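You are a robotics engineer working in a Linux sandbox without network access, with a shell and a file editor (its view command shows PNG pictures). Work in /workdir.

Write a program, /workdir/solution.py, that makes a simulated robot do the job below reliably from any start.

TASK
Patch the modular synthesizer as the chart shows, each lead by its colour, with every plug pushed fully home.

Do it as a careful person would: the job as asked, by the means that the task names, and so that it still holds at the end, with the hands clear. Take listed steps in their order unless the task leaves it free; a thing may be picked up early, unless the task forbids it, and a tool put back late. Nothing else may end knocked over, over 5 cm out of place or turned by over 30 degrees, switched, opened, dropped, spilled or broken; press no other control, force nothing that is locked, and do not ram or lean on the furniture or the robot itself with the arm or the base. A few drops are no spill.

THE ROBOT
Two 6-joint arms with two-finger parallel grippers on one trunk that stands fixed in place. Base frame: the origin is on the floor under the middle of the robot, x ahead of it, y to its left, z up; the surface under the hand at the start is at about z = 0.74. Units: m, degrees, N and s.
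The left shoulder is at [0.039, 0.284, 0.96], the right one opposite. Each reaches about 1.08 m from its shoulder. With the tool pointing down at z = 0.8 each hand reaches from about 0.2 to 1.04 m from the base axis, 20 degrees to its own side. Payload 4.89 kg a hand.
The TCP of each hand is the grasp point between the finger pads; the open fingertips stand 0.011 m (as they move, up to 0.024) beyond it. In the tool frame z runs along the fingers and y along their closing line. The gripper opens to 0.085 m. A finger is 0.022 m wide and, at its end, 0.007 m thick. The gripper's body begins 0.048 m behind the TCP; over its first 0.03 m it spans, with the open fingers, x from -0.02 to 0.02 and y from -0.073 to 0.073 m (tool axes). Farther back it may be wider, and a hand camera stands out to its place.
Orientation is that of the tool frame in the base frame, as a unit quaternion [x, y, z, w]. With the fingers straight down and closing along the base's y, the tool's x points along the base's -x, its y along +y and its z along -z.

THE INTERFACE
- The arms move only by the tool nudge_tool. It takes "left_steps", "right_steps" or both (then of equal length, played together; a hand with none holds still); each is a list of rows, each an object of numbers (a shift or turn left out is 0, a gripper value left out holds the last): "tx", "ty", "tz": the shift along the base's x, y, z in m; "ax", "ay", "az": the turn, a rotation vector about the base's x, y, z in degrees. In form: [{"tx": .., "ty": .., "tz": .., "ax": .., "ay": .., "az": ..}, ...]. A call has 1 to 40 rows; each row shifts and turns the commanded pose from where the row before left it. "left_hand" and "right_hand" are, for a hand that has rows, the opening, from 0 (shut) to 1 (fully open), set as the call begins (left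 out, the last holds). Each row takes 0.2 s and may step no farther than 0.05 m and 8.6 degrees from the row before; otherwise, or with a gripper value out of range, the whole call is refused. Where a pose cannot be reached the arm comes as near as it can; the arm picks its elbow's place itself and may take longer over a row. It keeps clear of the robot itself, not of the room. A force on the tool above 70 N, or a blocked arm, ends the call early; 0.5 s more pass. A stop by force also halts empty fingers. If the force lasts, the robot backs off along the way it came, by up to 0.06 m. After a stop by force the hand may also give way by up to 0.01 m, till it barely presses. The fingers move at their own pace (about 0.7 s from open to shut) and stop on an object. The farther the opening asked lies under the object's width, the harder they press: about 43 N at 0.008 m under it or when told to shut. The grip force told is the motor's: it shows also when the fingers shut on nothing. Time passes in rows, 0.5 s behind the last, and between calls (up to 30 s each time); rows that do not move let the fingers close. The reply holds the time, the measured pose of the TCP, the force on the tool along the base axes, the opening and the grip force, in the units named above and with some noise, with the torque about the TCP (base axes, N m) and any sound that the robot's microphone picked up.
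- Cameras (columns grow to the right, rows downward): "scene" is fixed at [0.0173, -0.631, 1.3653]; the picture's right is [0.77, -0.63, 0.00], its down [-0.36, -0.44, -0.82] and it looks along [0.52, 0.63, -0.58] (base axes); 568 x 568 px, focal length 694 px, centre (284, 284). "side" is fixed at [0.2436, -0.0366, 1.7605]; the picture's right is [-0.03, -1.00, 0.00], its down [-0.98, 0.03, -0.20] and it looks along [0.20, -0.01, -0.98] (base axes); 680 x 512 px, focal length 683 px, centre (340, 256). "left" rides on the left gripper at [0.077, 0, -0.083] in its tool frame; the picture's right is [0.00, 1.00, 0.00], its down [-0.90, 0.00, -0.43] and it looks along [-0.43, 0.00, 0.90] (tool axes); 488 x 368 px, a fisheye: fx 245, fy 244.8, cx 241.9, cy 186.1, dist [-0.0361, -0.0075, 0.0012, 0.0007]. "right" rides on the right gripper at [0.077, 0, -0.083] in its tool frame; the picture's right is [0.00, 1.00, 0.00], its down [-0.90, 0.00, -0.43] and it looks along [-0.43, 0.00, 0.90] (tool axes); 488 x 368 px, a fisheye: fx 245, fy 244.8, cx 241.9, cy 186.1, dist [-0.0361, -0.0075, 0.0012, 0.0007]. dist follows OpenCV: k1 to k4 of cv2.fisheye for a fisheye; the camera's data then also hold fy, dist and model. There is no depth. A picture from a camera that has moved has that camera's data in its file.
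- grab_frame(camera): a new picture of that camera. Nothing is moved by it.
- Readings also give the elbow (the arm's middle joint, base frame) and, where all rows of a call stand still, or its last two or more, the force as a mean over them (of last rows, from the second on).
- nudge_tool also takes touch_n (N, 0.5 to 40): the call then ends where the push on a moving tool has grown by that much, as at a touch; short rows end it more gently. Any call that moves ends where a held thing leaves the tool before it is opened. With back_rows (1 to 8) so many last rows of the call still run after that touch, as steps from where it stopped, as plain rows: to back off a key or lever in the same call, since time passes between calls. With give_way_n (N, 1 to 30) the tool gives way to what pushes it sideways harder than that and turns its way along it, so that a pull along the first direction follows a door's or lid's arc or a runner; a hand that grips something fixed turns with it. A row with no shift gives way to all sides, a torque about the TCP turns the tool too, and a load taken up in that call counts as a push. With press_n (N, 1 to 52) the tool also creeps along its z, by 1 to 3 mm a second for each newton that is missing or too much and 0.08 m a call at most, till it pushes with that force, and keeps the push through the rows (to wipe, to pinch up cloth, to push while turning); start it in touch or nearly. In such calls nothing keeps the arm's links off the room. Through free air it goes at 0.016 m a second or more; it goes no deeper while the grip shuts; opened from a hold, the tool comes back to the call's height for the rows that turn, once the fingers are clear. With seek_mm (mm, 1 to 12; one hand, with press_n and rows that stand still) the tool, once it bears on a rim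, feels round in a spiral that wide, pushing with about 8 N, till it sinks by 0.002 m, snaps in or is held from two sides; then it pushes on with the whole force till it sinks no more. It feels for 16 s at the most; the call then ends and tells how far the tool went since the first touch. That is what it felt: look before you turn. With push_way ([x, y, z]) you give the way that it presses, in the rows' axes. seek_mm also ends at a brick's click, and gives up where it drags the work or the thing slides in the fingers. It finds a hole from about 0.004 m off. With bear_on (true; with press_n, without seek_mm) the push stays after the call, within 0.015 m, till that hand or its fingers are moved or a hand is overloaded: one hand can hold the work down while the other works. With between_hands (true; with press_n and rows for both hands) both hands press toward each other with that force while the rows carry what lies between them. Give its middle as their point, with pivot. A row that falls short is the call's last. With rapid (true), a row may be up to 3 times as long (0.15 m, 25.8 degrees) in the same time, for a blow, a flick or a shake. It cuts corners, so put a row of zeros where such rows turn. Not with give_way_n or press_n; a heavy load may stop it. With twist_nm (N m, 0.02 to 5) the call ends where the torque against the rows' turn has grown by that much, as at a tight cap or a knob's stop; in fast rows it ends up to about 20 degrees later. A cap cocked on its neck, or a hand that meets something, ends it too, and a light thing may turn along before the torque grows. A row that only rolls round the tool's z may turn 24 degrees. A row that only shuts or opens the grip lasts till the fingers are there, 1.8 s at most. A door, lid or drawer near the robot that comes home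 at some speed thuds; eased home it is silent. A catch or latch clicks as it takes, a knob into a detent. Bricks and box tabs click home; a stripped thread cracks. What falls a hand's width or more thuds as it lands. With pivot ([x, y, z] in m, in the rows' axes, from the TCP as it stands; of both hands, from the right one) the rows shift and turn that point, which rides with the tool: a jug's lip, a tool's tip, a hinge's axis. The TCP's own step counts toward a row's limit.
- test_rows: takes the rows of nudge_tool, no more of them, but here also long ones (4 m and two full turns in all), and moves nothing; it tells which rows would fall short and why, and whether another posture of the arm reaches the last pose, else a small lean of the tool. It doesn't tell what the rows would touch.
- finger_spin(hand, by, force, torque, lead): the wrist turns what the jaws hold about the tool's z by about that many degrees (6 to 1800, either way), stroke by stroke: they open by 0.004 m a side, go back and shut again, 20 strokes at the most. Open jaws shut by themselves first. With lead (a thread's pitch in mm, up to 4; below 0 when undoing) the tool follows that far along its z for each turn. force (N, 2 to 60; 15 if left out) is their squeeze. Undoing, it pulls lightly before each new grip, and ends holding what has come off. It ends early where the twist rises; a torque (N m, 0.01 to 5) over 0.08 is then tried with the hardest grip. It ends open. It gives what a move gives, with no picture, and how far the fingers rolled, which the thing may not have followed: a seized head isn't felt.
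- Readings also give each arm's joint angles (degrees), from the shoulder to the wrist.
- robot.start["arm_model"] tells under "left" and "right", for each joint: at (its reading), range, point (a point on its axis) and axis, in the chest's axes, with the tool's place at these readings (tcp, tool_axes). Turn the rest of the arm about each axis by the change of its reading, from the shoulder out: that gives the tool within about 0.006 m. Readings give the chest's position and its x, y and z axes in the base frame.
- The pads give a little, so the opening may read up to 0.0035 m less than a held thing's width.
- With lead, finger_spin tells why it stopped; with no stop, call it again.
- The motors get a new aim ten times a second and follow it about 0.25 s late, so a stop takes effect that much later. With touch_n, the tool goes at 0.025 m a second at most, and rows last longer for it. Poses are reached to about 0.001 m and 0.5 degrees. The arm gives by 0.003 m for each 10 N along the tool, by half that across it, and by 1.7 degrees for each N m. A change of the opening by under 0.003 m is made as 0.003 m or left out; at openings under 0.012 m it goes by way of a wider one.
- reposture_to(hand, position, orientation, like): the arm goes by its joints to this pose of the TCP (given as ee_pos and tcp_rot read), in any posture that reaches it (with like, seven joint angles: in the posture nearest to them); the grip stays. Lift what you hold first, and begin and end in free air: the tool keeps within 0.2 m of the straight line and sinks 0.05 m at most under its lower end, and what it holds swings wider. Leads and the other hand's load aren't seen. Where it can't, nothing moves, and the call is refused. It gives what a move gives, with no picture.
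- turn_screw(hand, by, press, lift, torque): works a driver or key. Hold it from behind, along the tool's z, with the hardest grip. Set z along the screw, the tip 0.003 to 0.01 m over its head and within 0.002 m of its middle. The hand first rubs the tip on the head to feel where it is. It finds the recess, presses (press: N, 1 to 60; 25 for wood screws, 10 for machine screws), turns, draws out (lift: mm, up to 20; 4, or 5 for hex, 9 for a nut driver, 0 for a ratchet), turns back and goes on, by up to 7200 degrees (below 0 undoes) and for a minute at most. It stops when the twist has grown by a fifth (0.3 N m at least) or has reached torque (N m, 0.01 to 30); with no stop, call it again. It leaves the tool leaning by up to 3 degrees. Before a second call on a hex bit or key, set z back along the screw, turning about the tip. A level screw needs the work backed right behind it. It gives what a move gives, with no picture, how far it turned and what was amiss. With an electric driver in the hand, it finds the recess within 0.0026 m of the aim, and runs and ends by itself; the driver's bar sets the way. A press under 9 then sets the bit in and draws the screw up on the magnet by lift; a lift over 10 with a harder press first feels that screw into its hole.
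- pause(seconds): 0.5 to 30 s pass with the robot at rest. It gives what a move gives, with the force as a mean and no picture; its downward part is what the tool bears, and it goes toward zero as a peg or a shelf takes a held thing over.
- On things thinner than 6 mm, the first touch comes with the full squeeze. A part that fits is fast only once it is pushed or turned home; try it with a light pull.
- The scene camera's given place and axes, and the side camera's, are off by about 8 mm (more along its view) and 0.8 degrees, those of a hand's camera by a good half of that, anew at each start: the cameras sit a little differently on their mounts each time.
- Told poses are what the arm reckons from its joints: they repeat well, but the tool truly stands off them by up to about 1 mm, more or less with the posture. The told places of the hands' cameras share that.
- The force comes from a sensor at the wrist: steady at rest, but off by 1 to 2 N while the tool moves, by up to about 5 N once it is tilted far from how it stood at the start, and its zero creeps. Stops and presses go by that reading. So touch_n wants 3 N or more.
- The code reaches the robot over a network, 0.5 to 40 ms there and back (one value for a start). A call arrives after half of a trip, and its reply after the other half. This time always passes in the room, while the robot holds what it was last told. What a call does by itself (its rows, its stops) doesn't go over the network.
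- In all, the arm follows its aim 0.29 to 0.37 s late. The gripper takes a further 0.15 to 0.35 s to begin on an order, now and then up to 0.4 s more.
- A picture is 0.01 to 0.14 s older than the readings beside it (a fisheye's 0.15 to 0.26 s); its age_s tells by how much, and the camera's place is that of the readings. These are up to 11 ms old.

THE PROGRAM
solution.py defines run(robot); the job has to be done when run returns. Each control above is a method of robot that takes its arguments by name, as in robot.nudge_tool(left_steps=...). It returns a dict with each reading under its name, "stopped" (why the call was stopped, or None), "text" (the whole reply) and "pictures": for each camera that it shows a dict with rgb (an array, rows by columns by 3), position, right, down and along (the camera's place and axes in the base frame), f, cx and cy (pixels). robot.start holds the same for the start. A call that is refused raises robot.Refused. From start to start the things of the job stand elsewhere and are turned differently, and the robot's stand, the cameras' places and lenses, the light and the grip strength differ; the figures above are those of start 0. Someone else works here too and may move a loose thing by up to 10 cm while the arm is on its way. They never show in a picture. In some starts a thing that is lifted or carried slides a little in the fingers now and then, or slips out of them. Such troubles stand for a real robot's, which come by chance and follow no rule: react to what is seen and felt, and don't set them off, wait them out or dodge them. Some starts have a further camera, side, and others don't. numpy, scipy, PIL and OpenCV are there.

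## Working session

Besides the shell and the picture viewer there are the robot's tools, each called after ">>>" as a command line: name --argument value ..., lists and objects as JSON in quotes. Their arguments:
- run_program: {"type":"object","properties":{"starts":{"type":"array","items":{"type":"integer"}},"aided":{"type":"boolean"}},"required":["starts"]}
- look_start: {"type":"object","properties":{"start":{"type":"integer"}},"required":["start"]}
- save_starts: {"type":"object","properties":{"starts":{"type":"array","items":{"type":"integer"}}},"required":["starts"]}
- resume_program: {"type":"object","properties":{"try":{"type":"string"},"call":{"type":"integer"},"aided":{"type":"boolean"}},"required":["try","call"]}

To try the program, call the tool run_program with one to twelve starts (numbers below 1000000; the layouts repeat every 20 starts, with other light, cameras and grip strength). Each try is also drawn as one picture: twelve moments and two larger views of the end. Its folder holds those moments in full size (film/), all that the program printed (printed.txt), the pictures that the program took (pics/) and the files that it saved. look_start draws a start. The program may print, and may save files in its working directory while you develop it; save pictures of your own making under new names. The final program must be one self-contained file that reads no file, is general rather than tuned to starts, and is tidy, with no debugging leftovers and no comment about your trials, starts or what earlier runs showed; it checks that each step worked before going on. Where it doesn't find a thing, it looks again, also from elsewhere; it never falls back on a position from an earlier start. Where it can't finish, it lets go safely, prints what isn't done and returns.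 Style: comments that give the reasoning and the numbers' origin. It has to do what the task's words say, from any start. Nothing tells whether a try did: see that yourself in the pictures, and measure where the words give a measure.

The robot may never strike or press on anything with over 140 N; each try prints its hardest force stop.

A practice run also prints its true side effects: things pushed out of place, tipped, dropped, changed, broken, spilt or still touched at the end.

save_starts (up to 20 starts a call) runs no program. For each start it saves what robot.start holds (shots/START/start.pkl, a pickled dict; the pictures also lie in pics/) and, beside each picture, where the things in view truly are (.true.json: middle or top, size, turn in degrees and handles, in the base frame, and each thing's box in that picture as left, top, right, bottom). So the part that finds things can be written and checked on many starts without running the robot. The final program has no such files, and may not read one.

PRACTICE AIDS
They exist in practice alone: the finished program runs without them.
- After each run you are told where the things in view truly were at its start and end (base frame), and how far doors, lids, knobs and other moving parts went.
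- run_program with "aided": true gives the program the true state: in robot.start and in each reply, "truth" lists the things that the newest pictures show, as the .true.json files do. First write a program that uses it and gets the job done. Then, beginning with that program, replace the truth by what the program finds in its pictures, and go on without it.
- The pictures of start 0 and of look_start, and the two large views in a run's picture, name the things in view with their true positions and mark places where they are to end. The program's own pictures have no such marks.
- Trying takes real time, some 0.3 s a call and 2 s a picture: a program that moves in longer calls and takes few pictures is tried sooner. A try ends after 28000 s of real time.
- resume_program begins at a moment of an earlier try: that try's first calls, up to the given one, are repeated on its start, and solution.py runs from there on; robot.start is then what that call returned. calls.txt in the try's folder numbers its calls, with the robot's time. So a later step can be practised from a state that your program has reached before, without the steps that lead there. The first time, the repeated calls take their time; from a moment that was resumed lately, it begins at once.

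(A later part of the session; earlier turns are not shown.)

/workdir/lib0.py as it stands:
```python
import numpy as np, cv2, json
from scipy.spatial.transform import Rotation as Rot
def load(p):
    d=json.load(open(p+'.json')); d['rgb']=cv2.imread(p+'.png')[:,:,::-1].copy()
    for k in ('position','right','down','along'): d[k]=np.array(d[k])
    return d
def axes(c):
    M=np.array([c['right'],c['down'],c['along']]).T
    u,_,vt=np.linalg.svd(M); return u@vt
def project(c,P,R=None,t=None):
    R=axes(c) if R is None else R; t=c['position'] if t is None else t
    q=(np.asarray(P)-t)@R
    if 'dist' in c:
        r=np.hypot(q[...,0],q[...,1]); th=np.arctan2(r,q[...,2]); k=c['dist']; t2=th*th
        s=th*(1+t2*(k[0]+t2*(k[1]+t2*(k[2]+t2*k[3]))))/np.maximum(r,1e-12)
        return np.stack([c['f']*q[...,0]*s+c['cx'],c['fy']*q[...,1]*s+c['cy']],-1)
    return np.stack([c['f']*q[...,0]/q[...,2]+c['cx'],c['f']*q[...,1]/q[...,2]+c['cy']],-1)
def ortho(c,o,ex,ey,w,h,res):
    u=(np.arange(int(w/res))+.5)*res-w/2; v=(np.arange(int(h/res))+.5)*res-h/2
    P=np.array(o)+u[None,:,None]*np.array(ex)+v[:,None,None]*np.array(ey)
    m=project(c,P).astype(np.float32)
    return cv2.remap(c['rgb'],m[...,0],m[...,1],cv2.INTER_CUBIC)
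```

```bash
cd /workdir
mkdir -p src && cat > src/a_base.py <<'E'
import cv2
import numpy as np
from scipy import ndimage, optimize
from scipy.spatial import cKDTree
from scipy.spatial.transform import Rotation

UP = np.array([0.0, 0.0, 1.0])
HANDS = ("left", "right")
OTHER = {"left": "right", "right": "left"}
SIDE = {"left": 1.0, "right": -1.0}     # sign of y on the hand's own side
TABLE_Z = 0.74
FULL_OPEN = 0.085


def unit(v):
    return v / np.linalg.norm(v, axis=-1, keepdims=True)


def heading(degrees):
    """The level unit vector at this angle from the base's x."""
    a = np.radians(degrees)
    return np.array([np.cos(a), np.sin(a), 0.0])


def turn(rotvec):
    return Rotation.from_rotvec(rotvec).as_matrix()


def angle_between(a, b):
    return np.degrees(np.arccos(np.clip(unit(a) @ unit(b), -1, 1)))


def aim(yaw, lean):
    """Tool axes with the fingers leaning from straight down toward `yaw`.

    The camera rides on the side that faces away from `yaw`.
    """
    down = np.diag([-1.0, 1.0, -1.0])
    return turn(UP * np.radians(yaw)) @ turn([0, -np.radians(lean), 0]) @ down


def ramp(x, zero, one):
    return np.clip((x - zero) / (one - zero), 0.0, 1.0)


# ---------------------------------------------------------------- robot shape

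def finger_reach(width):
    """How far the fingertips stand beyond the TCP: they swing on 57 mm links."""
    return 0.024 - 0.057 + np.sqrt(0.057 ** 2 - (width / 2 - 0.005) ** 2)


def finger_boxes(width):
    """The two fingers as (low corner, high corner) in the tool frame."""
    tip, inner = finger_reach(width), width / 2
    return [(np.array([-0.011, y, tip - 0.044]), np.array([0.011, y + 0.013, tip]))
            for y in (inner, -inner - 0.013)]


def chain(a, b, radius, count):
    """Spheres (x, y, z, radius) from a to b; a and b may be stacks of points."""
    t = np.linspace(0, 1, count)[:, None]
    centres = np.asarray(a)[..., None, :] * (1 - t) + np.asarray(b)[..., None, :] * t
    return np.concatenate([centres, np.full(centres.shape[:-1] + (1,), radius)], -1)


def gripper_spheres(width):
    """The gripper behind its fingers, in the tool frame, as measured from side views."""
    tip, half, opened = finger_reach(width), width / 2, width / FULL_OPEN
    parts = [chain([0, -0.022, -0.070], [0, 0.022, -0.070], 0.024, 3),         # palm
             chain([0, 0, -0.110], [0, 0, -0.240], 0.040, 6),                   # motor and wrist
             chain([-0.043, 0, -0.092], [-0.043, 0, -0.112], 0.026, 2),         # box at its back
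             chain([0.082, 0, -0.098], [0.082, 0, -0.098], 0.023, 1)]           # camera
    for s in (1, -1):
        knuckle = [0, s * (0.057 + 0.010 * opened), -0.067 - 0.019 * opened]
        parts.append(chain([0, s * (half + 0.022), tip - 0.051], knuckle, 0.013, 5))
        parts.append(chain([0, s * (half + 0.004), tip - 0.050], [0, s * 0.013, -0.060], 0.016, 3))
    return np.concatenate(parts)


def finger_points(width):
    """Points on the fingers' outlines, as spheres of no size."""
    grids = [np.stack(np.meshgrid(*map(np.linspace, lo, hi, (3, 2, 4))), -1).reshape(-1, 3)
             for lo, hi in finger_boxes(width)]
    return np.pad(np.concatenate(grids), ((0, 0), (0, 1)))


def placed(spheres, p, R):
    """Tool-frame spheres at one pose or at a stack of poses."""
    centres = p[..., None, :] + spheres[:, :3] @ np.swapaxes(R, -1, -2)
    radii = np.broadcast_to(spheres[:, 3:], centres.shape[:-1] + (1,))
    return np.concatenate([centres, radii], -1)


class Arm:
    """Closed-form kinematics of one arm, in the elbow-up posture that it starts in."""

    def __init__(self, model, chest):
        point, axis = np.array(model["point"]) + chest, np.array(model["axis"])
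        tcp, across = np.array(model["tcp"]) + chest, axis[1]

        def in_plane(v):
            return np.linalg.norm(v - (v @ across) * across)

        wrist = point[5] + ((tcp - point[5]) @ axis[5]) * axis[5]
        self.base, self.sense = point[0], np.sign(axis[0][2])
        self.offset = (wrist - self.base) @ across
        self.upper, self.fore = in_plane(point[3] - point[1]), in_plane(point[4] - point[3])
        self.link, self.tool = np.linalg.norm(wrist - point[5]), np.linalg.norm(tcp - wrist)
        self.limits = np.delete(np.array(model["range"]), 2, 0)     # the third entry is no joint

    def solve(self, p, R):
        """Joint angles (NaN out of reach) and the links' spheres for a stack of poses."""
        x, z = R[..., 0], R[..., 2]
        wrist = p - self.tool * z
        d = wrist - self.base
        with np.errstate(invalid="ignore"):
            swing = np.arctan2(d[:, 1], d[:, 0]) - np.arcsin(self.offset / np.hypot(d[:, 0], d[:, 1]))
            out = np.stack([np.cos(swing), np.sin(swing), 0 * swing], -1)
            across = np.cross(UP, out)
            link = unit(np.cross(z, across))
            cuff = wrist - self.link * link
            r, h = ((cuff - self.base) * out).sum(-1), cuff[:, 2] - self.base[2]
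            bend = np.arccos((r * r + h * h - self.upper ** 2 - self.fore ** 2) / (2 * self.upper * self.fore))
        lift = np.arctan2(r, h) - np.arctan2(self.fore * np.sin(bend), self.upper + self.fore * np.cos(bend))
        pitch = lift + bend + np.arctan2(link[:, 2], (link * out).sum(-1))
        tilt = np.pi / 2 - self.sense * np.arcsin((z * across).sum(-1))
        roll = -self.sense * np.arctan2((np.cross(link, x) * z).sum(-1), -(link * x).sum(-1))
        joints = np.degrees(np.stack([self.sense * swing, lift, bend, pitch, tilt, roll], -1))
        elbow = self.base + self.upper * (np.sin(lift)[:, None] * out + np.cos(lift)[:, None] * UP)
        aside = self.offset * across
        spheres = np.concatenate([chain(self.base + aside, elbow + aside, 0.062, 6),
                                  chain(elbow, cuff - aside, 0.055, 8),
                                  chain(cuff - 1.2 * aside, cuff, 0.050, 4),
                                  chain(cuff - 0.02 * link, wrist, 0.050, 4),
                                  chain(wrist - 0.02 * z, wrist, 0.048, 2)], 1)
        return joints, spheres

    def slack(self, joints):
        """Degrees left to the nearest joint stop; a near-straight elbow counts as one."""
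        room = np.minimum(joints - self.limits[:, 0], self.limits[:, 1] - joints).min(-1)
        return np.nan_to_num(np.minimum(room, joints[:, 2] - 15), nan=-90.0)


def poses_along(start, goals, step, degrees):
    """Poses on straight moves from `start` through `goals`, without the start itself."""
    points, axes = [], []
    p0, R0 = start
    for p1, R1 in goals:
        rotvec = Rotation.from_matrix(R1 @ R0.T).as_rotvec()
        n = int(max(np.linalg.norm(p1 - p0) / step, np.degrees(np.linalg.norm(rotvec)) / degrees)) + 1
        t = np.arange(1, n + 1)[:, None] / n
        points.append(p0 + t * (p1 - p0))
        axes.append(turn(t * rotvec) @ R0)
        p0, R0 = p1, R1
    return np.concatenate(points), np.concatenate(axes)
E
cat > src/b_view.py <<'E'


# -------------------------------------------------------------------- cameras

class Lens:
    """What belongs to one hand's camera: its fisheye model, mounting error and colour cast."""

    def __init__(self, picture):
        self.focal = np.array([picture["f"], picture.get("fy", picture["f"])])
        self.centre = np.array([picture["cx"], picture["cy"]])
        self.k = np.array(picture.get("dist", np.zeros(4)))
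        self.mount = np.zeros(6)        # rotation vector and shift, in the camera's axes
        self.gain = np.ones(3, np.float32)
        rows, cols = picture["rgb"].shape[:2]
        m = (np.stack(np.meshgrid(np.arange(cols), np.arange(rows)), -1) - self.centre) / self.focal
        radius = np.maximum(np.linalg.norm(m, axis=-1), 1e-9)
        table = np.linspace(0, 1.5, 1500)
        theta = np.interp(radius, self.distort(table), table)
        self.rays = np.dstack([m * (np.sin(theta) / radius)[..., None], np.cos(theta)])
        self.lit = radius < 0.97        # the fisheye's image circle; the corners are black

    def distort(self, theta):
        t = theta * theta
        return theta * (1 + t * (self.k[0] + t * (self.k[1] + t * (self.k[2] + t * self.k[3]))))

    def pixel(self, q):
        r = np.maximum(np.hypot(q[..., 0], q[..., 1]), 1e-9)
        theta = np.minimum(np.arctan2(r, q[..., 2]), 1.5)
        return q[..., :2] * (self.distort(theta) / r)[..., None] * self.focal + self.centre


class View:
    """One picture of a hand's camera, with the shape of the robot when it was taken."""

    def __init__(self, hand, picture, lens, grippers, links):
        self.hand, self.lens, self.raw = hand, lens, picture["rgb"]
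        self.grippers, self.links = grippers, links     # {hand: (p, R, width)}, other arm's spheres
        u, _, vt = np.linalg.svd(np.array([picture[k] for k in ("right", "down", "along")]).T)
        self.told = (np.array(picture["position"]), u @ vt)
        self.refresh()

    def refresh(self):
        """Apply the lens's present calibration."""
        self.eye, self.axes = self.mounted(self.lens.mount)
        self.rgb = self.raw.astype(np.float32) * self.lens.gain
        self.cache = {}

    def mounted(self, error):
        eye, axes = self.told
        return eye + axes @ error[3:], axes @ turn(error[:3])

    def pixel(self, points):
        return self.lens.pixel((points - self.eye) @ self.axes)

    def rays(self, window=np.s_[:, :]):
        return self.lens.rays[window] @ self.axes.T

    def sample(self, image, points, smooth=True):
        """Values of `image` where the points appear; zero outside the picture."""
        uv = self.pixel(points).astype(np.float32).reshape(-1, 2)
        n = len(uv)
        grid = np.pad(uv, ((0, -n % 1024), (0, 0))).reshape(-1, 1024, 2)    # remap wants a 2-D map
        got = cv2.remap(image, grid, None, cv2.INTER_LINEAR if smooth else cv2.INTER_NEAREST)
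        return got.reshape((-1,) + image.shape[2:])[:n].reshape(points.shape[:-1] + image.shape[2:])

    def open_pixels(self):
        """1 where the picture shows the room, 0 where it shows the robot or nothing."""
        if "open" not in self.cache:
            rays = self.rays(np.s_[::2, ::2]).astype(np.float32)
            hidden = ~self.lens.lit[::2, ::2]
            spheres = [self.links]
            for hand, (p, R, width) in self.grippers.items():
                body = placed(gripper_spheres(width), p, R)
                spheres.append(body[np.linalg.norm(body[:, :3] - self.eye, axis=1) > body[:, 3] + 0.008])
                for lo, hi in finger_boxes(width):
                    hidden |= box_depth((self.eye - p) @ R, rays @ R, lo - 0.003, hi + 0.003) < np.inf
            spheres = np.concatenate(spheres)
            offsets = spheres[:, :3] - self.eye
            sines = np.minimum((spheres[:, 3] + 0.005) / np.linalg.norm(offsets, axis=1), 1)
            hidden |= (rays @ unit(offsets).T.astype(np.float32) > np.sqrt(1 - sines ** 2)).any(-1)
            size = self.raw.shape[1::-1]
            self.cache["open"] = cv2.resize((~hidden).astype(np.float32), size, interpolation=cv2.INTER_NEAREST)
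        return self.cache["open"]


def box_depth(origin, rays, lo, hi):
    """Distance along each ray to an axis-aligned box; infinite where it misses."""
    with np.errstate(divide="ignore", invalid="ignore"):
        a, b = (lo - origin) / rays, (hi - origin) / rays
    enter, leave = np.minimum(a, b).max(-1), np.maximum(a, b).min(-1)
    return np.where((enter <= leave) & (leave > 0), enter, np.inf)


def balance_colours(lens, views):
    """Set the gains that make the grey table, most of any overhead picture, neutral."""
    pixels = np.concatenate([v.raw[v.open_pixels() > 0] for v in views]).astype(np.float32)
    level = np.median(pixels, axis=0)
    for spread in (0.3, 0.15):
        level = np.median(pixels[np.abs(pixels / level - 1).max(1) < spread], axis=0)
    lens.gain = (1 / level).astype(np.float32)
E
cat > src/dev_hands.py <<'E'


class Hands:
    def __init__(self, robot):
        self.robot, self.reading = robot, robot.start
        chest = np.array(robot.start["chest position"])
        self.arms = {h: Arm(robot.start["arm_model"][h], chest) for h in HANDS}
        self.lenses = {h: Lens(robot.start["pictures"][h]) for h in HANDS}
        self.log = []
    def pose(self, hand):
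        return (np.array(self.reading[hand + "_ee_pos"]), Rotation.from_quat(self.reading[hand + "_tcp_rot"]).as_matrix())
    def width(self, hand):
        return float(np.clip(self.reading[hand + "_width"], 0, FULL_OPEN))
    def look(self, hand):
        r = self.robot.grab_frame(camera=hand)
        p, R = self.pose(OTHER[hand])
        links = self.arms[OTHER[hand]].solve(p[None], R[None])[1][0]
        gr = {h: self.pose(h) + (self.width(h),) for h in HANDS}
        self.log.append(dict(hand=hand, picture=r["pictures"][hand], grippers=gr, links=links, truth=r.get("truth")))
        return View(hand, r["pictures"][hand], self.lenses[hand], gr, links)
    def move(self, hand, *goals):
        p0, R0 = self.pose(hand)
        points, axes = poses_along((p0, R0), goals, 0.04, 8)
        q = self.arms[hand].solve(points, axes)[0]
        points, axes = np.vstack([p0, points]), np.concatenate([R0[None], axes])
        turns = Rotation.from_matrix(axes[1:] @ np.swapaxes(axes[:-1], 1, 2)).as_rotvec(degrees=True)
        rows = [dict(zip(("tx", "ty", "tz", "ax", "ay", "az"), map(float, r))) for r in np.hstack([np.diff(points, axis=0), turns])] + [{"tx": 0.0}] * 2
        for k in range(0, len(rows), 40):
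            self.reading = self.robot.nudge_tool(**{hand + "_steps": rows[k:k + 40]})
        if self.reading["stopped"]: print(self.reading["stopped"])
        e = np.delete(self.reading[hand + "_joint angles"], 2) - q[-1]
        if np.abs(e).max() > 1: print(hand, "joint error", e.round(1), q[-1].round())
E
cat > e6.py <<'E'
import pickle
def run(robot):
    H=Hands(robot)
    for h in HANDS: H.move(h,(np.array([0.48,0.28*SIDE[h],1.05]),aim(0,-20)))
    for h in HANDS: H.look(h)
    for h in HANDS: H.move(h,(np.array([0.45,0.17*SIDE[h],1.08]),aim(0,5)))
    for h in HANDS: H.look(h)
    pickle.dump(H.log,open('views.pkl','wb'))
E
cat src/a_base.py src/b_view.py src/dev_hands.py e6.py > solution.py
```

```text
(no output)
```

>>> run_program --starts '[0,15]'

```text
start 0: the program ran to its end; ended at 7 s after 8 calls; force stops 0; side effects: none; picture: runs/008_start0/film.png
truly, at the start (base frame, m): yellow lead middle [0.35, 0.212, 0.743]; yellow plug middle [0.251, 0.189, 0.746], turned -66.0 degrees; yellow plug middle [0.268, 0.153, 0.746], turned -66.0 degrees; green lead middle [0.513, -0.376, 0.743]; green plug middle [0.438, -0.306, 0.746], turned -122.0 degrees; green plug middle [0.417, -0.34, 0.746], turned -122.0 degrees; red lead middle [0.537, 0.312, 0.743]; red plug middle [0.435, 0.32, 0.746], turned -83.0 degrees; red plug middle [0.44, 0.28, 0.746], turned -83.0 degrees; blue lead middle [0.409, -0.173, 0.743]; blue plug middle [0.312, -0.142, 0.746], turned -96.0 degrees; blue plug middle [0.308, -0.182, 0.746], turned -96.0 degrees; orange lead middle [0.223, -0.15, 0.743]; orange plug middle [0.277, -0.064, 0.746], turned 159.0 degrees; orange plug middle [0.24, -0.05, 0.746], turned 159.0 degrees; polish bottle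 middle [0.545, 0.375, 0.795], turned -75.0 degrees
truly, at the end (base frame, m): yellow lead middle [0.35, 0.212, 0.743]; yellow plug middle [0.251, 0.189, 0.746], turned -66.0 degrees; yellow plug middle [0.268, 0.153, 0.746], turned -66.0 degrees; green lead middle [0.513, -0.376, 0.743]; green plug middle [0.438, -0.306, 0.746], turned -122.0 degrees; green plug middle [0.417, -0.34, 0.746], turned -122.0 degrees; red lead middle [0.537, 0.312, 0.743]; red plug middle [0.435, 0.32, 0.746], turned -83.0 degrees; red plug middle [0.44, 0.28, 0.746], turned -83.0 degrees; blue lead middle [0.409, -0.173, 0.743]; blue plug middle [0.312, -0.142, 0.746], turned -96.0 degrees; blue plug middle [0.308, -0.182, 0.746], turned -96.0 degrees; orange lead middle [0.223, -0.15, 0.743]; orange plug middle [0.277, -0.064, 0.746], turned 159.0 degrees; orange plug middle [0.24, -0.05, 0.746], turned 159.0 degrees; modular synthesizer middle [0.503, -0.025, 0.772], turned -77.0 degrees

start 15: the program ran to its end; ended at 9 s after 8 calls; force stops 0; side effects: none; picture: runs/008_start15/film.png
truly, at the start (base frame, m): yellow lead middle [0.662, 0.37, 0.743]; yellow plug middle [0.56, 0.367, 0.746], turned -77.0 degrees; yellow plug middle [0.569, 0.328, 0.746], turned -77.0 degrees; green lead middle [0.58, -0.163, 0.743]; green plug middle [0.478, -0.174, 0.746], turned -73.0 degrees; green plug middle [0.49, -0.212, 0.746], turned -73.0 degrees; red lead middle [0.669, 0.436, 0.743]; red plug middle [0.569, 0.453, 0.746], turned -88.0 degrees; red plug middle [0.57, 0.413, 0.746], turned -88.0 degrees; blue lead middle [0.49, -0.092, 0.743]; blue plug middle [0.416, -0.021, 0.746], turned -122.0 degrees; blue plug middle [0.395, -0.055,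 0.746], turned -122.0 degrees; orange lead middle [0.472, 0.11, 0.743]; orange plug middle [0.52, 0.2, 0.746], turned 163.0 degrees; orange plug middle [0.482, 0.212, 0.746], turned 163.0 degrees; cleaner bottle middle [0.61, 0.52, 0.789], turned -75.0 degrees
truly, at the end (base frame, m): yellow lead middle [0.662, 0.37, 0.743]; yellow plug middle [0.56, 0.367, 0.746], turned -77.0 degrees; yellow plug middle [0.569, 0.328, 0.746], turned -77.0 degrees; green lead middle [0.58, -0.163, 0.743]; green plug middle [0.478, -0.174, 0.746], turned -73.0 degrees; green plug middle [0.49, -0.212, 0.746], turned -73.0 degrees; red lead middle [0.669, 0.436, 0.743]; red plug middle [0.569, 0.453, 0.746], turned -88.0 degrees; red plug middle [0.57, 0.413, 0.746], turned -88.0 degrees; blue lead middle [0.49, -0.092, 0.743]; blue plug middle [0.416, -0.021, 0.746], turned -122.0 degrees; blue plug middle [0.395, -0.055, 0.746], turned -122.0 degrees; orange lead middle [0.472, 0.11, 0.743]; orange plug middle [0.52, 0.2, 0.746], turned 163.0 degrees; orange plug middle [0.482, 0.212, 0.746], turned 163.0 degrees; teal block middle [0.435, -0.28, 0.77], turned -90.0 degrees
```

```bash
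cd /workdir && cat runs/008_start*/printed.txt; ls runs/008_start15; cat > dev.py <<'E'
import pickle, glob, time, os, json
SRC=sorted(f for f in glob.glob('/workdir/src/*.py') if not os.path.basename(f).startswith(('dev','z_')))
exec(compile(''.join(open(f).read() for f in SRC),'src','exec'))
np.set_printoptions(precision=4,suppress=True,linewidth=160)
def load_views(path,lenses=None):
    log=pickle.load(open(path,'rb')); lenses=lenses or {}
    vs=[]
    for e in log:
        L=lenses.setdefault(e['hand'],None) or Lens(e['picture']); lenses[e['hand']]=L
        v=View(e['hand'],e['picture'],L,e['grippers'],e['links']); v.truth=e.get('truth'); vs.append(v)
    return vs,lenses
def save(name,ims,cols):
    ims=[np.clip(i,0,255).astype(np.uint8) for i in ims]; ims=[i if i.ndim==3 else np.dstack([i]*3) for i in ims]
    H=max(i.shape[0] for i in ims); W=max(i.shape[1] for i in ims); rows=(len(ims)+cols-1)//cols
    M=np.zeros((rows*H,cols*W,3),np.uint8)
    for k,i in enumerate(ims): M[k//cols*H:k//cols*H+i.shape[0],k%cols*W:k%cols*W+i.shape[1]]=i
    cv2.imwrite(name,M[:,:,::-1])
E
python3 - <<'E'
exec(open('dev.py').read())
vs,L=load_views('runs/008_start15/views.pkl')
for h in L: balance_colours(L[h],[v for v in vs if v.hand==h]); print(1/L[h].gain)
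ims=[]
for v in vs:
    v.refresh(); t=time.time(); m=v.open_pixels(); print(time.time()-t)
    im=v.rgb*130; im[...,0]+=60*(1-m); ims.append(im)
save('v/a.png',ims,2)
E
```

```text
calls.txt
film
film.png
pics
printed.txt
solution.py
views.pkl
[159. 147. 130.]
[132. 118. 103.]
0.031018733978271484
0.03305792808532715
0.030361175537109375
0.0289151668548584
```

View /workdir/v/a.png

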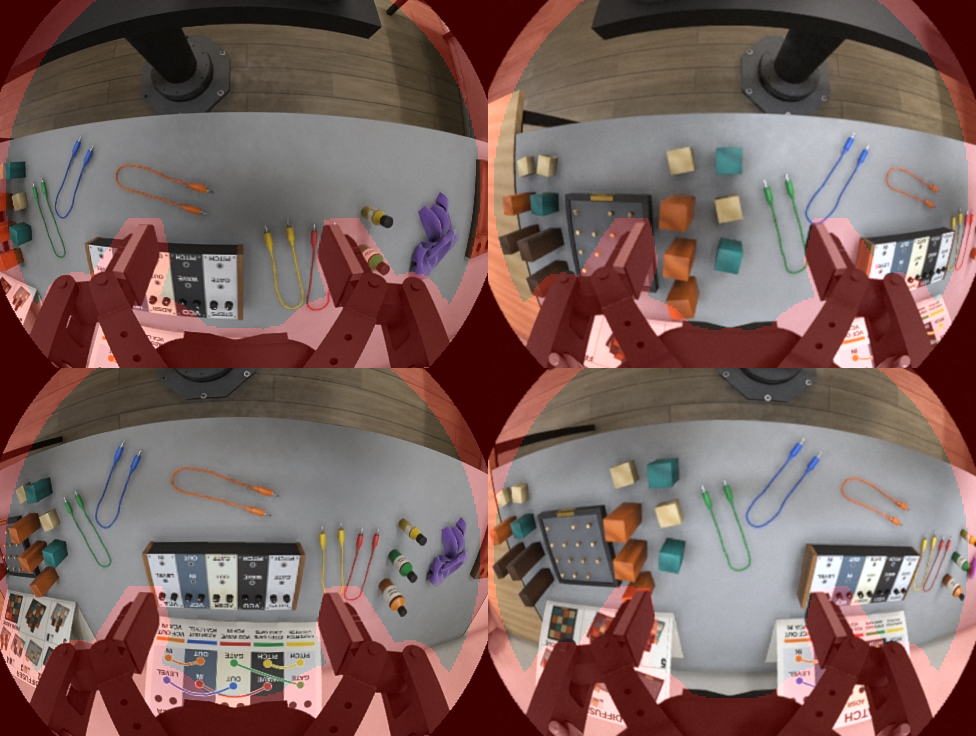

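```bash
cd /workdir && sed -i 's/radius < 0.97 /radius < 1.02 /' src/b_view.py && grep -h -o '{"name": "patch chart"[^}]*}' shots/{10,12,17}/pics/*side.true.json shots/{10,12,17}/pics/*left.true.json; python3 - <<'E'
from lib0 import *
import glob
ims=[]
for s,cam in ((10,'left'),(17,'left'),(12,'right'),(12,'scene')):
    t=[t for f in glob.glob(f'shots/{s}/pics/*.true.json') for t in json.load(open(f))['things'] if t['name']=='patch chart'][0]
    a=np.radians(t['yaw']); ex=np.array([np.cos(a),np.sin(a),0]); back=np.array([-np.sin(a),np.cos(a),0])
    l=np.radians(28); up=back*np.sin(l)+np.array([0,0,1])*np.cos(l)
    im=ortho(load(f'shots/{s}/pics/000_{cam}'),t['centre'],ex,-up,0.44,0.34,0.0006)
    ims.append(im)
cv2.imwrite('v/a.png',np.vstack([np.hstack(ims[:2]),np.hstack(ims[2:])])[:,:,::-1])
E
```

```text
{"name": "patch chart", "centre": [0.776, 0.041, 0.873], "size": [0.42, 0.193, 0.265], "yaw": -101.0, "tilt": 0, "foot_top_z": [0.74, 1.005], "box": [0, 82, 258, 419]}
{"name": "patch chart", "centre": [0.78, -0.151, 0.873], "size": [0.42, 0.193, 0.265], "yaw": -103.0, "tilt": 0, "foot_top_z": [0.74, 1.005], "box": [400, 155, 570, 296]}
{"name": "patch chart", "centre": [0.72, -0.076, 0.873], "size": [0.42, 0.193, 0.265], "yaw": -75.0, "tilt": 0, "foot_top_z": [0.74, 1.005], "box": [214, 370, 482, 512]}
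{"name": "patch chart", "centre": [0.776, 0.041, 0.873], "size": [0.42, 0.193, 0.265], "yaw": -101.0, "tilt": 0, "foot_top_z": [0.74, 1.005], "box": [8, 133, 310, 353]}
{"name": "patch chart", "centre": [0.78, -0.151, 0.873], "size": [0.42, 0.193, 0.265], "yaw": -103.0, "tilt": 0, "foot_top_z": [0.74, 1.005], "box": [-21, 194, 197, 404]}
{"name": "patch chart", "centre": [0.72, -0.076, 0.873], "size": [0.42, 0.193, 0.265], "yaw": -75.0, "tilt": 0, "foot_top_z": [0.74, 1.005], "box": [-13, 160, 231, 405]}
```

View /workdir/v/a.png

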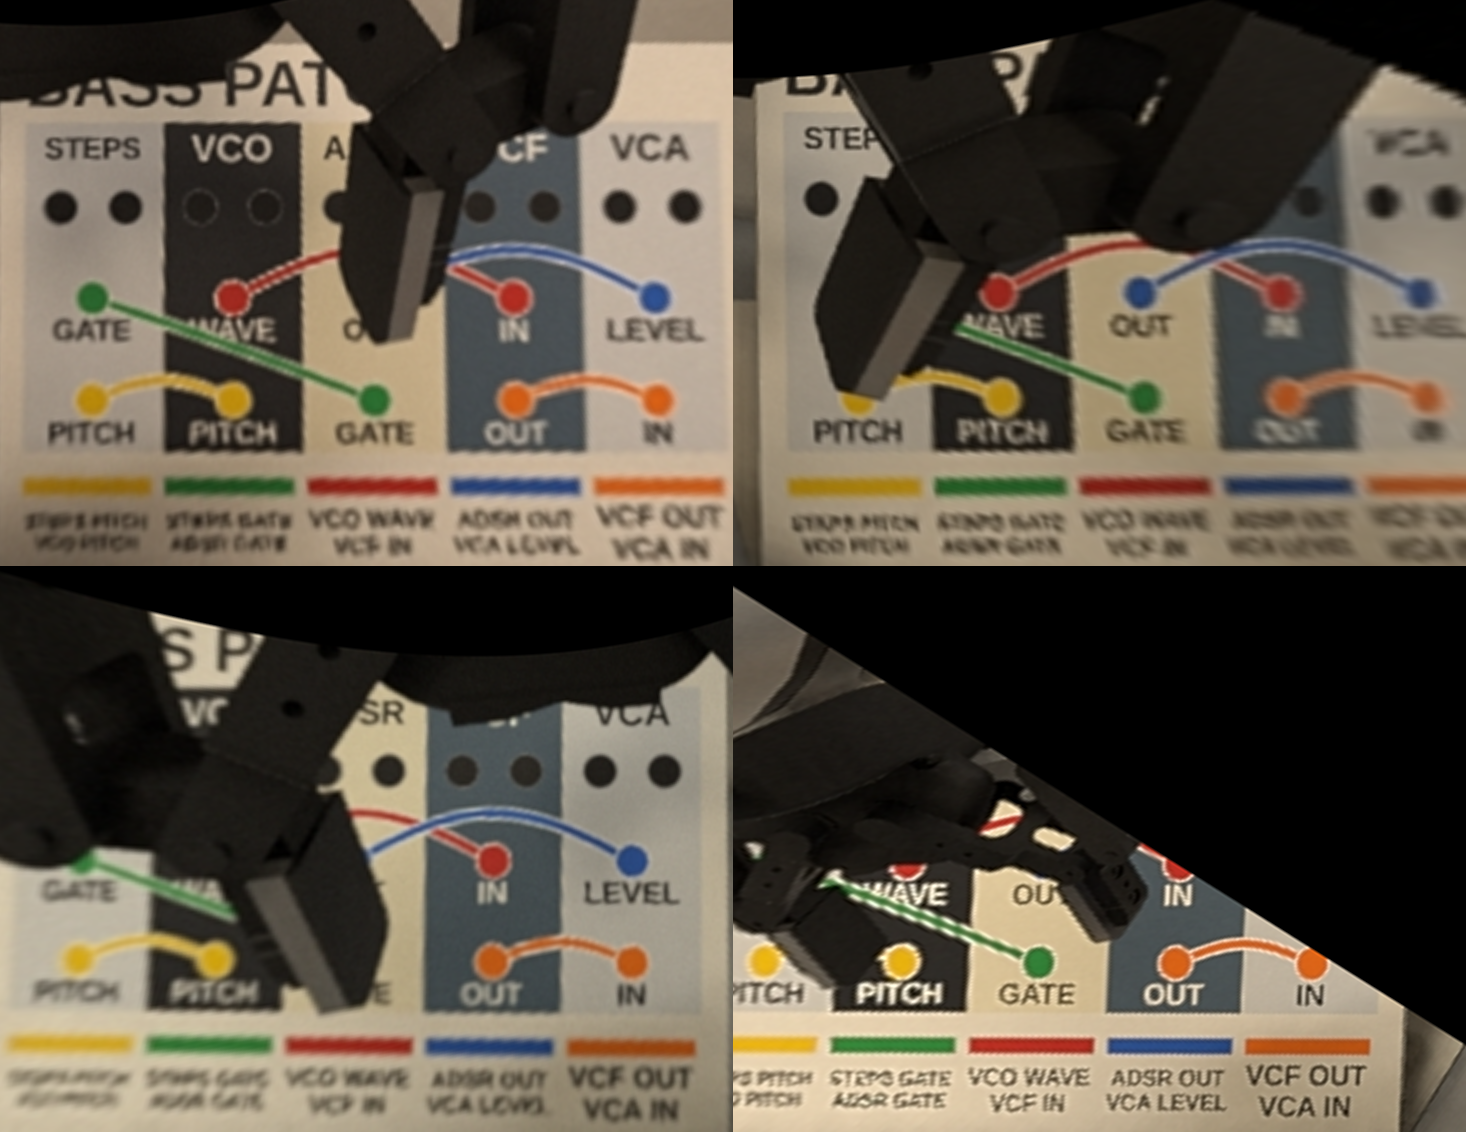

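```bash
cd /workdir && python3 - <<'E'
from lib0 import *
import glob
ims=[]
for s,cam in ((10,'left'),(12,'right')):
    t=[t for f in glob.glob(f'shots/{s}/pics/*.true.json') for t in json.load(open(f))['things'] if t['name']=='patch chart'][0]
    a=np.radians(t['yaw']); ex=np.array([np.cos(a),np.sin(a),0]); back=np.array([-np.sin(a),np.cos(a),0])
    l=np.radians(27); up=back*np.sin(l)+np.array([0,0,1])*np.cos(l)
    o=np.array(t['centre'])-back*0.0965; o[2]=0.74
    im=ortho(load(f'shots/{s}/pics/000_{cam}'),o+up*0.15,ex,-up,0.48,0.34,0.0008)
    for k in range(-20,21,4):
        u=int((k*0.01+0.24)/0.0008); cv2.line(im,(u,0),(u,425),(0,255,255),1); cv2.putText(im,str(k),(u+2,12),0,0.4,(255,0,0))
    for k in range(0,31,4):
        v=int((0.32-k*0.01)/0.0008); cv2.line(im,(0,v),(600,v),(0,255,255),1); cv2.putText(im,str(k),(2,v-2),0,0.4,(255,0,0))
    ims.append(im)
cv2.imwrite('v/a.png',np.hstack(ims)[:,:,::-1])
E
```

```text
(no output)
```

View /workdir/v/a.png

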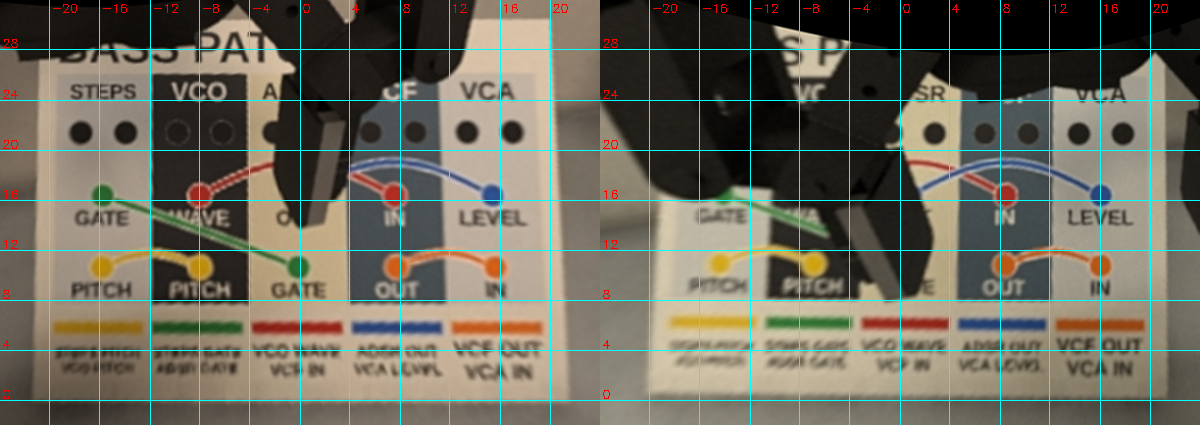

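```bash
cd /workdir && cat > src/c_boards.py <<'E'


# ------------------------------------------------------- synthesizer and chart
# Both stand on the table, so each has a place (x, y, yaw). Their own frames have x to
# the back, y to the left and z up from the table. Sizes and colours were measured in
# rectified pictures; colours are relative to the table's grey.

MODULE_COLOURS = [(1.5, 1.5, 1.55), (0.45, 0.45, 0.45), (1.65, 1.6, 1.4), (0.65, 0.8, 1.0), (1.5, 1.5, 1.55)]
JACKS = [(module, row) for row in ("rear", "front") for module in range(5)]

MODULE_PITCH = 0.056
JACK_ROWS = {"rear": -0.0045, "front": -0.0445}
PANEL_HEIGHT, JACK_HEIGHT, KNOB_HEIGHT = 0.050, 0.052, 0.064
SYNTH_HALF = np.array([0.067, 0.150])

CHART_LEAN = np.radians(28)
CHART_PITCH = 0.0775
CHART_ROWS = {"rear": 0.163, "front": 0.107}
CHART_HALF_WIDTH, CHART_LENGTH = 0.21, 0.30


def to_base(place, local):
    """Points of a thing's own frame in the base frame; `place` may be a stack."""
    x, y, yaw = (np.asarray(place)[..., i, None] for i in range(3))
    c, s = np.cos(np.radians(yaw)), np.sin(np.radians(yaw))
    a, b, z = np.asarray(local, x.dtype).reshape(-1, 3).T
    points = np.stack(np.broadcast_arrays(x + c * a - s * b, y + s * a + c * b, TABLE_Z + z), -1)
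    return points.reshape(np.shape(place)[:-1] + np.shape(local))


def to_own(place, points):
    return (points - [place[0], place[1], TABLE_Z]) @ turn(UP * np.radians(place[2]))


def on_panel(jack):
    return np.array([JACK_ROWS[jack[1]], (2 - jack[0]) * MODULE_PITCH, JACK_HEIGHT])


def on_chart(left, up):
    return [up * np.sin(CHART_LEAN), left, up * np.cos(CHART_LEAN)]


def synth_pattern():
    """Points on the five modules, the wooden cheeks and the table round them, with their colours."""
    spots = []
    for back in (-0.052, -0.030, 0.008, 0.052):
        for module, colour in enumerate(MODULE_COLOURS):
            spots += [([back, (2 - module) * MODULE_PITCH + side, PANEL_HEIGHT], colour) for side in (-0.018, 0.018)]
        spots += [([back, side, PANEL_HEIGHT], (1.0, 0.66, 0.45)) for side in (-0.145, 0.145)]
    for back in (-0.085, 0.085):
        spots += [([back, (2 - module) * MODULE_PITCH, PANEL_HEIGHT], (0.8, 0.8, 0.8)) for module in range(5)]
    return tuple(np.array(column) for column in zip(*spots))


def chart_pattern():
    """Points on the chart's drawing of the modules and on its white margin, with their colours."""
    spots = []
    for module, colour in enumerate(MODULE_COLOURS):
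        middle = (2 - module) * CHART_PITCH
        for up in (0.087, 0.130, 0.190, 0.232):
            spots += [(on_chart(middle + side, up), colour) for side in (-0.031, 0.031)]
        for side in (-0.018, 0.018):
            spots.append((on_chart(middle + side, 0.213), (0.45, 0.45, 0.45)))      # a drawn knob
            spots += [(on_chart(middle + side, up), (1.6, 1.6, 1.6)) for up in (0.012, 0.072)]
    return tuple(np.array(column) for column in zip(*spots))


def tones(rgb):
    """Brightness and warmth, in a form in which a change of light only adds a constant."""
    log = np.log(rgb + 0.1)
    return np.stack([log.mean(-1), 1.5 * (log[..., 0] - log[..., 2])], -1).astype(np.float32)


def likeness(views, pattern, places):
    """Correlation of the pattern with the pictures at each place, weighted by what is in view."""
    local, expected = pattern[0], tones(pattern[1])
    points = to_base(places.astype(np.float32), local)
    total, weight = 0.0, 0.3        # a glimpse of a corner must not score like a full view
    for view in views:
        if "tones" not in view.cache:
            view.cache["tones"] = np.dstack([tones(cv2.GaussianBlur(view.rgb, (0, 0), 1.0)), view.open_pixels()])
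        seen = view.sample(view.cache["tones"], points)
        w = (seen[..., 2:] > 0.99).astype(np.float32)
        n = np.maximum(w.sum(1, keepdims=True), 1)
        a, b = (w * (t - (w * t).sum(1, keepdims=True) / n) for t in (seen[..., :2], expected))
        share = (n[:, 0, 0] / len(local)) ** 2
        total = total + share * (a * b).sum((1, 2)) / np.sqrt((a * a).sum((1, 2)) * (b * b).sum((1, 2)) + 1e-3)
        weight = weight + share
    return total / weight


def locate(views, pattern, middle, spread):
    """The best place for a pattern within `spread` of `middle`, coarse to fine, and its score."""
    def grid(centre, half, step):
        axes = [c + s * np.arange(-round(h / s), round(h / s) + 1) for c, h, s in zip(centre, half, step)]
        return np.stack(np.meshgrid(*axes), -1).reshape(-1, 3)

    def ranked(places):
        scores = np.concatenate([likeness(views, pattern, places[k:k + 5000]) for k in range(0, len(places), 5000)])
        order = np.argsort(-scores)
        return places[order], scores[order]

    step = np.array([0.015, 0.015, 8.0])
    places, scores = ranked(grid(middle, spread, step))
    for keep in (12, 2):
        places, scores = ranked(np.concatenate([grid(p, step, step / 3) for p in places[:keep]]))
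        step = step / 3
    return places[0], float(scores[0])


RING_PIXEL = 0.00035


def ring_filters(radius=0.007, count=8):
    """An orthonormal set of zero-mean round patterns, and the disc that they cover."""
    n = int(radius / RING_PIXEL) + 1
    r = np.hypot(*np.mgrid[-n:n + 1, -n:n + 1]) * RING_PIXEL / radius
    window = np.sqrt(ramp(r, 1.0, 0.85))
    waves = np.linalg.qr(np.stack([(window * np.cos(np.pi * k * r)).ravel() for k in range(count)], 1))[0]
    return [(window * wave.reshape(r.shape)).astype(np.float32) for wave in waves.T], (window ** 2).astype(np.float32)


def find_rings(view, place, reach):
    """Pixels of the jacks' centres, sought within `reach` of where `place` puts them.

    A jack's metal ring is lighter or darker than its module and may flash in the light, so
    what is sought is only roundness: the share of the contrast that round patterns explain.
    """
    filters, disc = ring_filters()
    rim, n = len(disc) // 2, int(reach / RING_PIXEL)
    offsets = np.stack(np.mgrid[-n - rim:n + rim + 1, -n - rim:n + rim + 1], -1) * RING_PIXEL
    offsets = np.pad(offsets, ((0, 0), (0, 0), (0, 1)))
    grey, maps = view.rgb.mean(-1), {}
    for jack in JACKS:
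        points = to_base(place, on_panel(jack) + offsets)
        if view.sample(view.open_pixels(), points[n:-n:4, n:-n:4]).min() < 0.5:
            continue
        patch = view.sample(grey, points)
        patch -= patch.mean()
        parts = [cv2.matchTemplate(patch, f, cv2.TM_CCORR) ** 2 for f in filters]
        contrast = cv2.matchTemplate(patch * patch, disc, cv2.TM_CCORR) - parts[0]
        maps[jack] = sum(parts[1:]) / (contrast + 0.001 * disc.sum())
    if not maps:
        return {}
    # All jacks are off by about the same shift; that keeps a printed "O" from passing for one.
    near = int(0.003 / RING_PIXEL)
    common = sum(ndimage.gaussian_filter(ndimage.maximum_filter(m, near), near / 2) for m in maps.values())
    i0, j0 = np.unravel_index(common.argmax(), common.shape)
    around = np.hypot(*(np.indices(common.shape) - np.array([i0, j0])[:, None, None])) < 1.5 * near
    found = {}
    for jack, m in maps.items():
        i, j = np.unravel_index((m * around).argmax(), m.shape)
        if m[i, j] > 0.5 and 0 < i < 2 * n and 0 < j < 2 * n and m[i, j] == m[i - 1:i + 2, j - 1:j + 2].max():
            shift = [k - n + (a - c) / (2 * (a - 2 * b + c) - 1e-9)
                     for k, (a, b, c) in ((i, m[i - 1:i + 2, j]), (j, m[i, j - 1:j + 2]))]
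            found[jack] = view.pixel(to_base(place, on_panel(jack) + np.append(shift, 0) * RING_PIXEL))
    return found


def fit_panel(views, place, reach, lenses=()):
    """Refine the synthesizer's place from its jack rings, and with it the given lenses' mounts.

    Returns the place and how many ring sightings agree with it.
    """
    sightings = [(view, rings) for view in views for rings in [find_rings(view, place, reach)] if len(rings) > 1]
    if not sightings:
        return place, 0
    local = [np.array([on_panel(jack) for jack in rings]) for _, rings in sightings]
    pixels = [np.array(list(rings.values())) for _, rings in sightings]
    # Unknowns are in units of their expected size: the mounts are off by about 0.5 degrees and
    # 5 mm, and the arm's reckoning by about half a millimetre in each single picture.
    place_unit, mount_unit = np.array([0.01, 0.01, 3.0]), np.repeat([0.008, 0.005], 3)
    arm_unit = np.repeat([0.0008, 0.0004], 3)

    def unpack(x):
        blocks = x[3:].reshape(-1, 6)
        return place + x[:3] * place_unit, blocks[:len(lenses)] * mount_unit, blocks[len(lenses):] * arm_unit

    def misses(x):
        where, mounts, wobbles = unpack(x)
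        out = []
        for (view, _), points, uv, wobble in zip(sightings, local, pixels, wobbles):
            mount = mounts[lenses.index(view.lens)] if view.lens in lenses else view.lens.mount
            eye, axes = view.mounted(mount + wobble)
            out.append(view.lens.pixel((to_base(where, points) - eye) @ axes) - uv)
        return np.concatenate(out)

    def residuals(x):
        e = misses(x) / 0.2     # a ring's centre is found to about 0.2 pixels
        return np.concatenate([(e / (1 + (e * e).sum(1, keepdims=True) / 9) ** 0.25).ravel(), x])

    x = optimize.least_squares(residuals, np.zeros(3 + 6 * (len(lenses) + len(sightings))), max_nfev=25).x
    where, mounts, _ = unpack(x)
    agree = int((np.linalg.norm(misses(x), axis=1) < 1.0).sum())
    for lens, mount in zip(lenses, mounts):
        lens.mount = mount
    return where, agree
E
python3 - <<'E'
exec(open('dev.py').read())
for s in (0,15):
    vs,L=load_views(f'runs/008_start{s}/views.pkl')
    for h in L: balance_colours(L[h],[v for v in vs if v.hand==h])
    for v in vs: v.refresh()
    t=time.time(); p,sc=locate(vs,synth_pattern(),(0.55,0,0),(0.25,0.36,48)); print(p,sc,time.time()-t)
    t=time.time(); c,sc=locate(vs,chart_pattern(),(0.7,0,0),(0.2,0.36,40)); print(c,sc,time.time()-t)
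    t=time.time(); print([len(find_rings(v,p,0.012)) for v in vs],time.time()-t)
    t=time.time(); print(fit_panel(vs,p,0.012,list(L.values())),[l.mount for l in L.values()],time.time()-t)
E
```

```text
[ 0.5    -0.0283 13.3333] 0.5543140769004822 0.9712839126586914
[0.67   0.0167 1.7778] 0.6403610706329346 0.7662496566772461
[2, 9, 6, 10] 0.10286879539489746
(array([ 0.5036, -0.0233, 12.8604]), 27) [array([ 0.0012,  0.0073,  0.0045,  0.0023, -0.0023,  0.0126]), array([-0.0029, -0.0005, -0.0018, -0.0036, -0.0011, -0.003 ])] 0.1717066764831543
[0.6417 0.1283 0.    ] 0.7214085459709167 0.9735291004180908
[ 0.795   0.1483 -1.7778] 0.4687461853027344 0.7533450126647949
[4, 4, 10, 9] 0.08014869689941406
(array([ 0.6373,  0.1267, -1.3998]), 25) [array([ 0.0063, -0.0102,  0.0182,  0.0022, -0.0029, -0.0067]), array([ 0.0172, -0.0044,  0.0158, -0.0024, -0.0031, -0.0187])] 0.19565939903259277
```

```bash
cd /workdir && cat > e7.py <<'E'
import pickle
def viewpoint(target,yaw,lean,distance):
    R=aim(yaw,lean); d=np.array([-np.sin(np.radians(13)),0,np.cos(np.radians(13))])
    return target-R@(distance*d+[0.077,0,-0.083]),R
def run(robot):
    H=Hands(robot); vs=[]
    for h in HANDS: H.move(h,(np.array([0.48,0.28*SIDE[h],1.05]),aim(0,-20)))
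    vs+=[H.look(h) for h in HANDS]
    for h in HANDS: H.move(h,(np.array([0.45,0.17*SIDE[h],1.10]),aim(0,20)))
    vs+=[H.look(h) for h in HANDS]
    for h in HANDS: balance_colours(H.lenses[h],[v for v in vs if v.hand==h])
    for v in vs: v.refresh()
    p,sc=locate(vs,synth_pattern(),(0.55,0,0),(0.25,0.36,48))
    T=to_base(p,[-0.025,0,JACK_HEIGHT])
    for h in HANDS:
        s=SIDE[h]
        H.move(OTHER[h],(np.array([0.40,-0.42*s,1.10]),aim(0,0)))
        for yaw,lean,d in ((0,-25,0.23),(60,-10,0.22),(0,15,0.24),(-35,40,0.22),(-85,25,0.24),(-85,-20,0.24)):
            H.move(h,viewpoint(T,p[2]+s*yaw,lean,d)); H.look(h)
        for t,yaw,lean in (((0.40,0.22*s),-20*s,-5),((0.42,0.30*s),0,-35),((0.42,0.30*s),-80*s,15)):
            H.move(h,(H.pose(h)[0]*[1,1,0]+[0,0,1.0],H.pose(h)[1]),viewpoint(np.array(t+(0.745,)),yaw,lean,0.34)); H.look(h)
        H.move(h,(np.array([0.40,0.42*s,1.10]),aim(0,0)))
    pickle.dump(H.log,open('views.pkl','wb'))
E
cat src/a_base.py src/b_view.py src/c_boards.py src/dev_hands.py e7.py > solution.py; df -h /workdir | tail -1
```

```text
/dev/vda        252G  1.6G   80G   2% /
```

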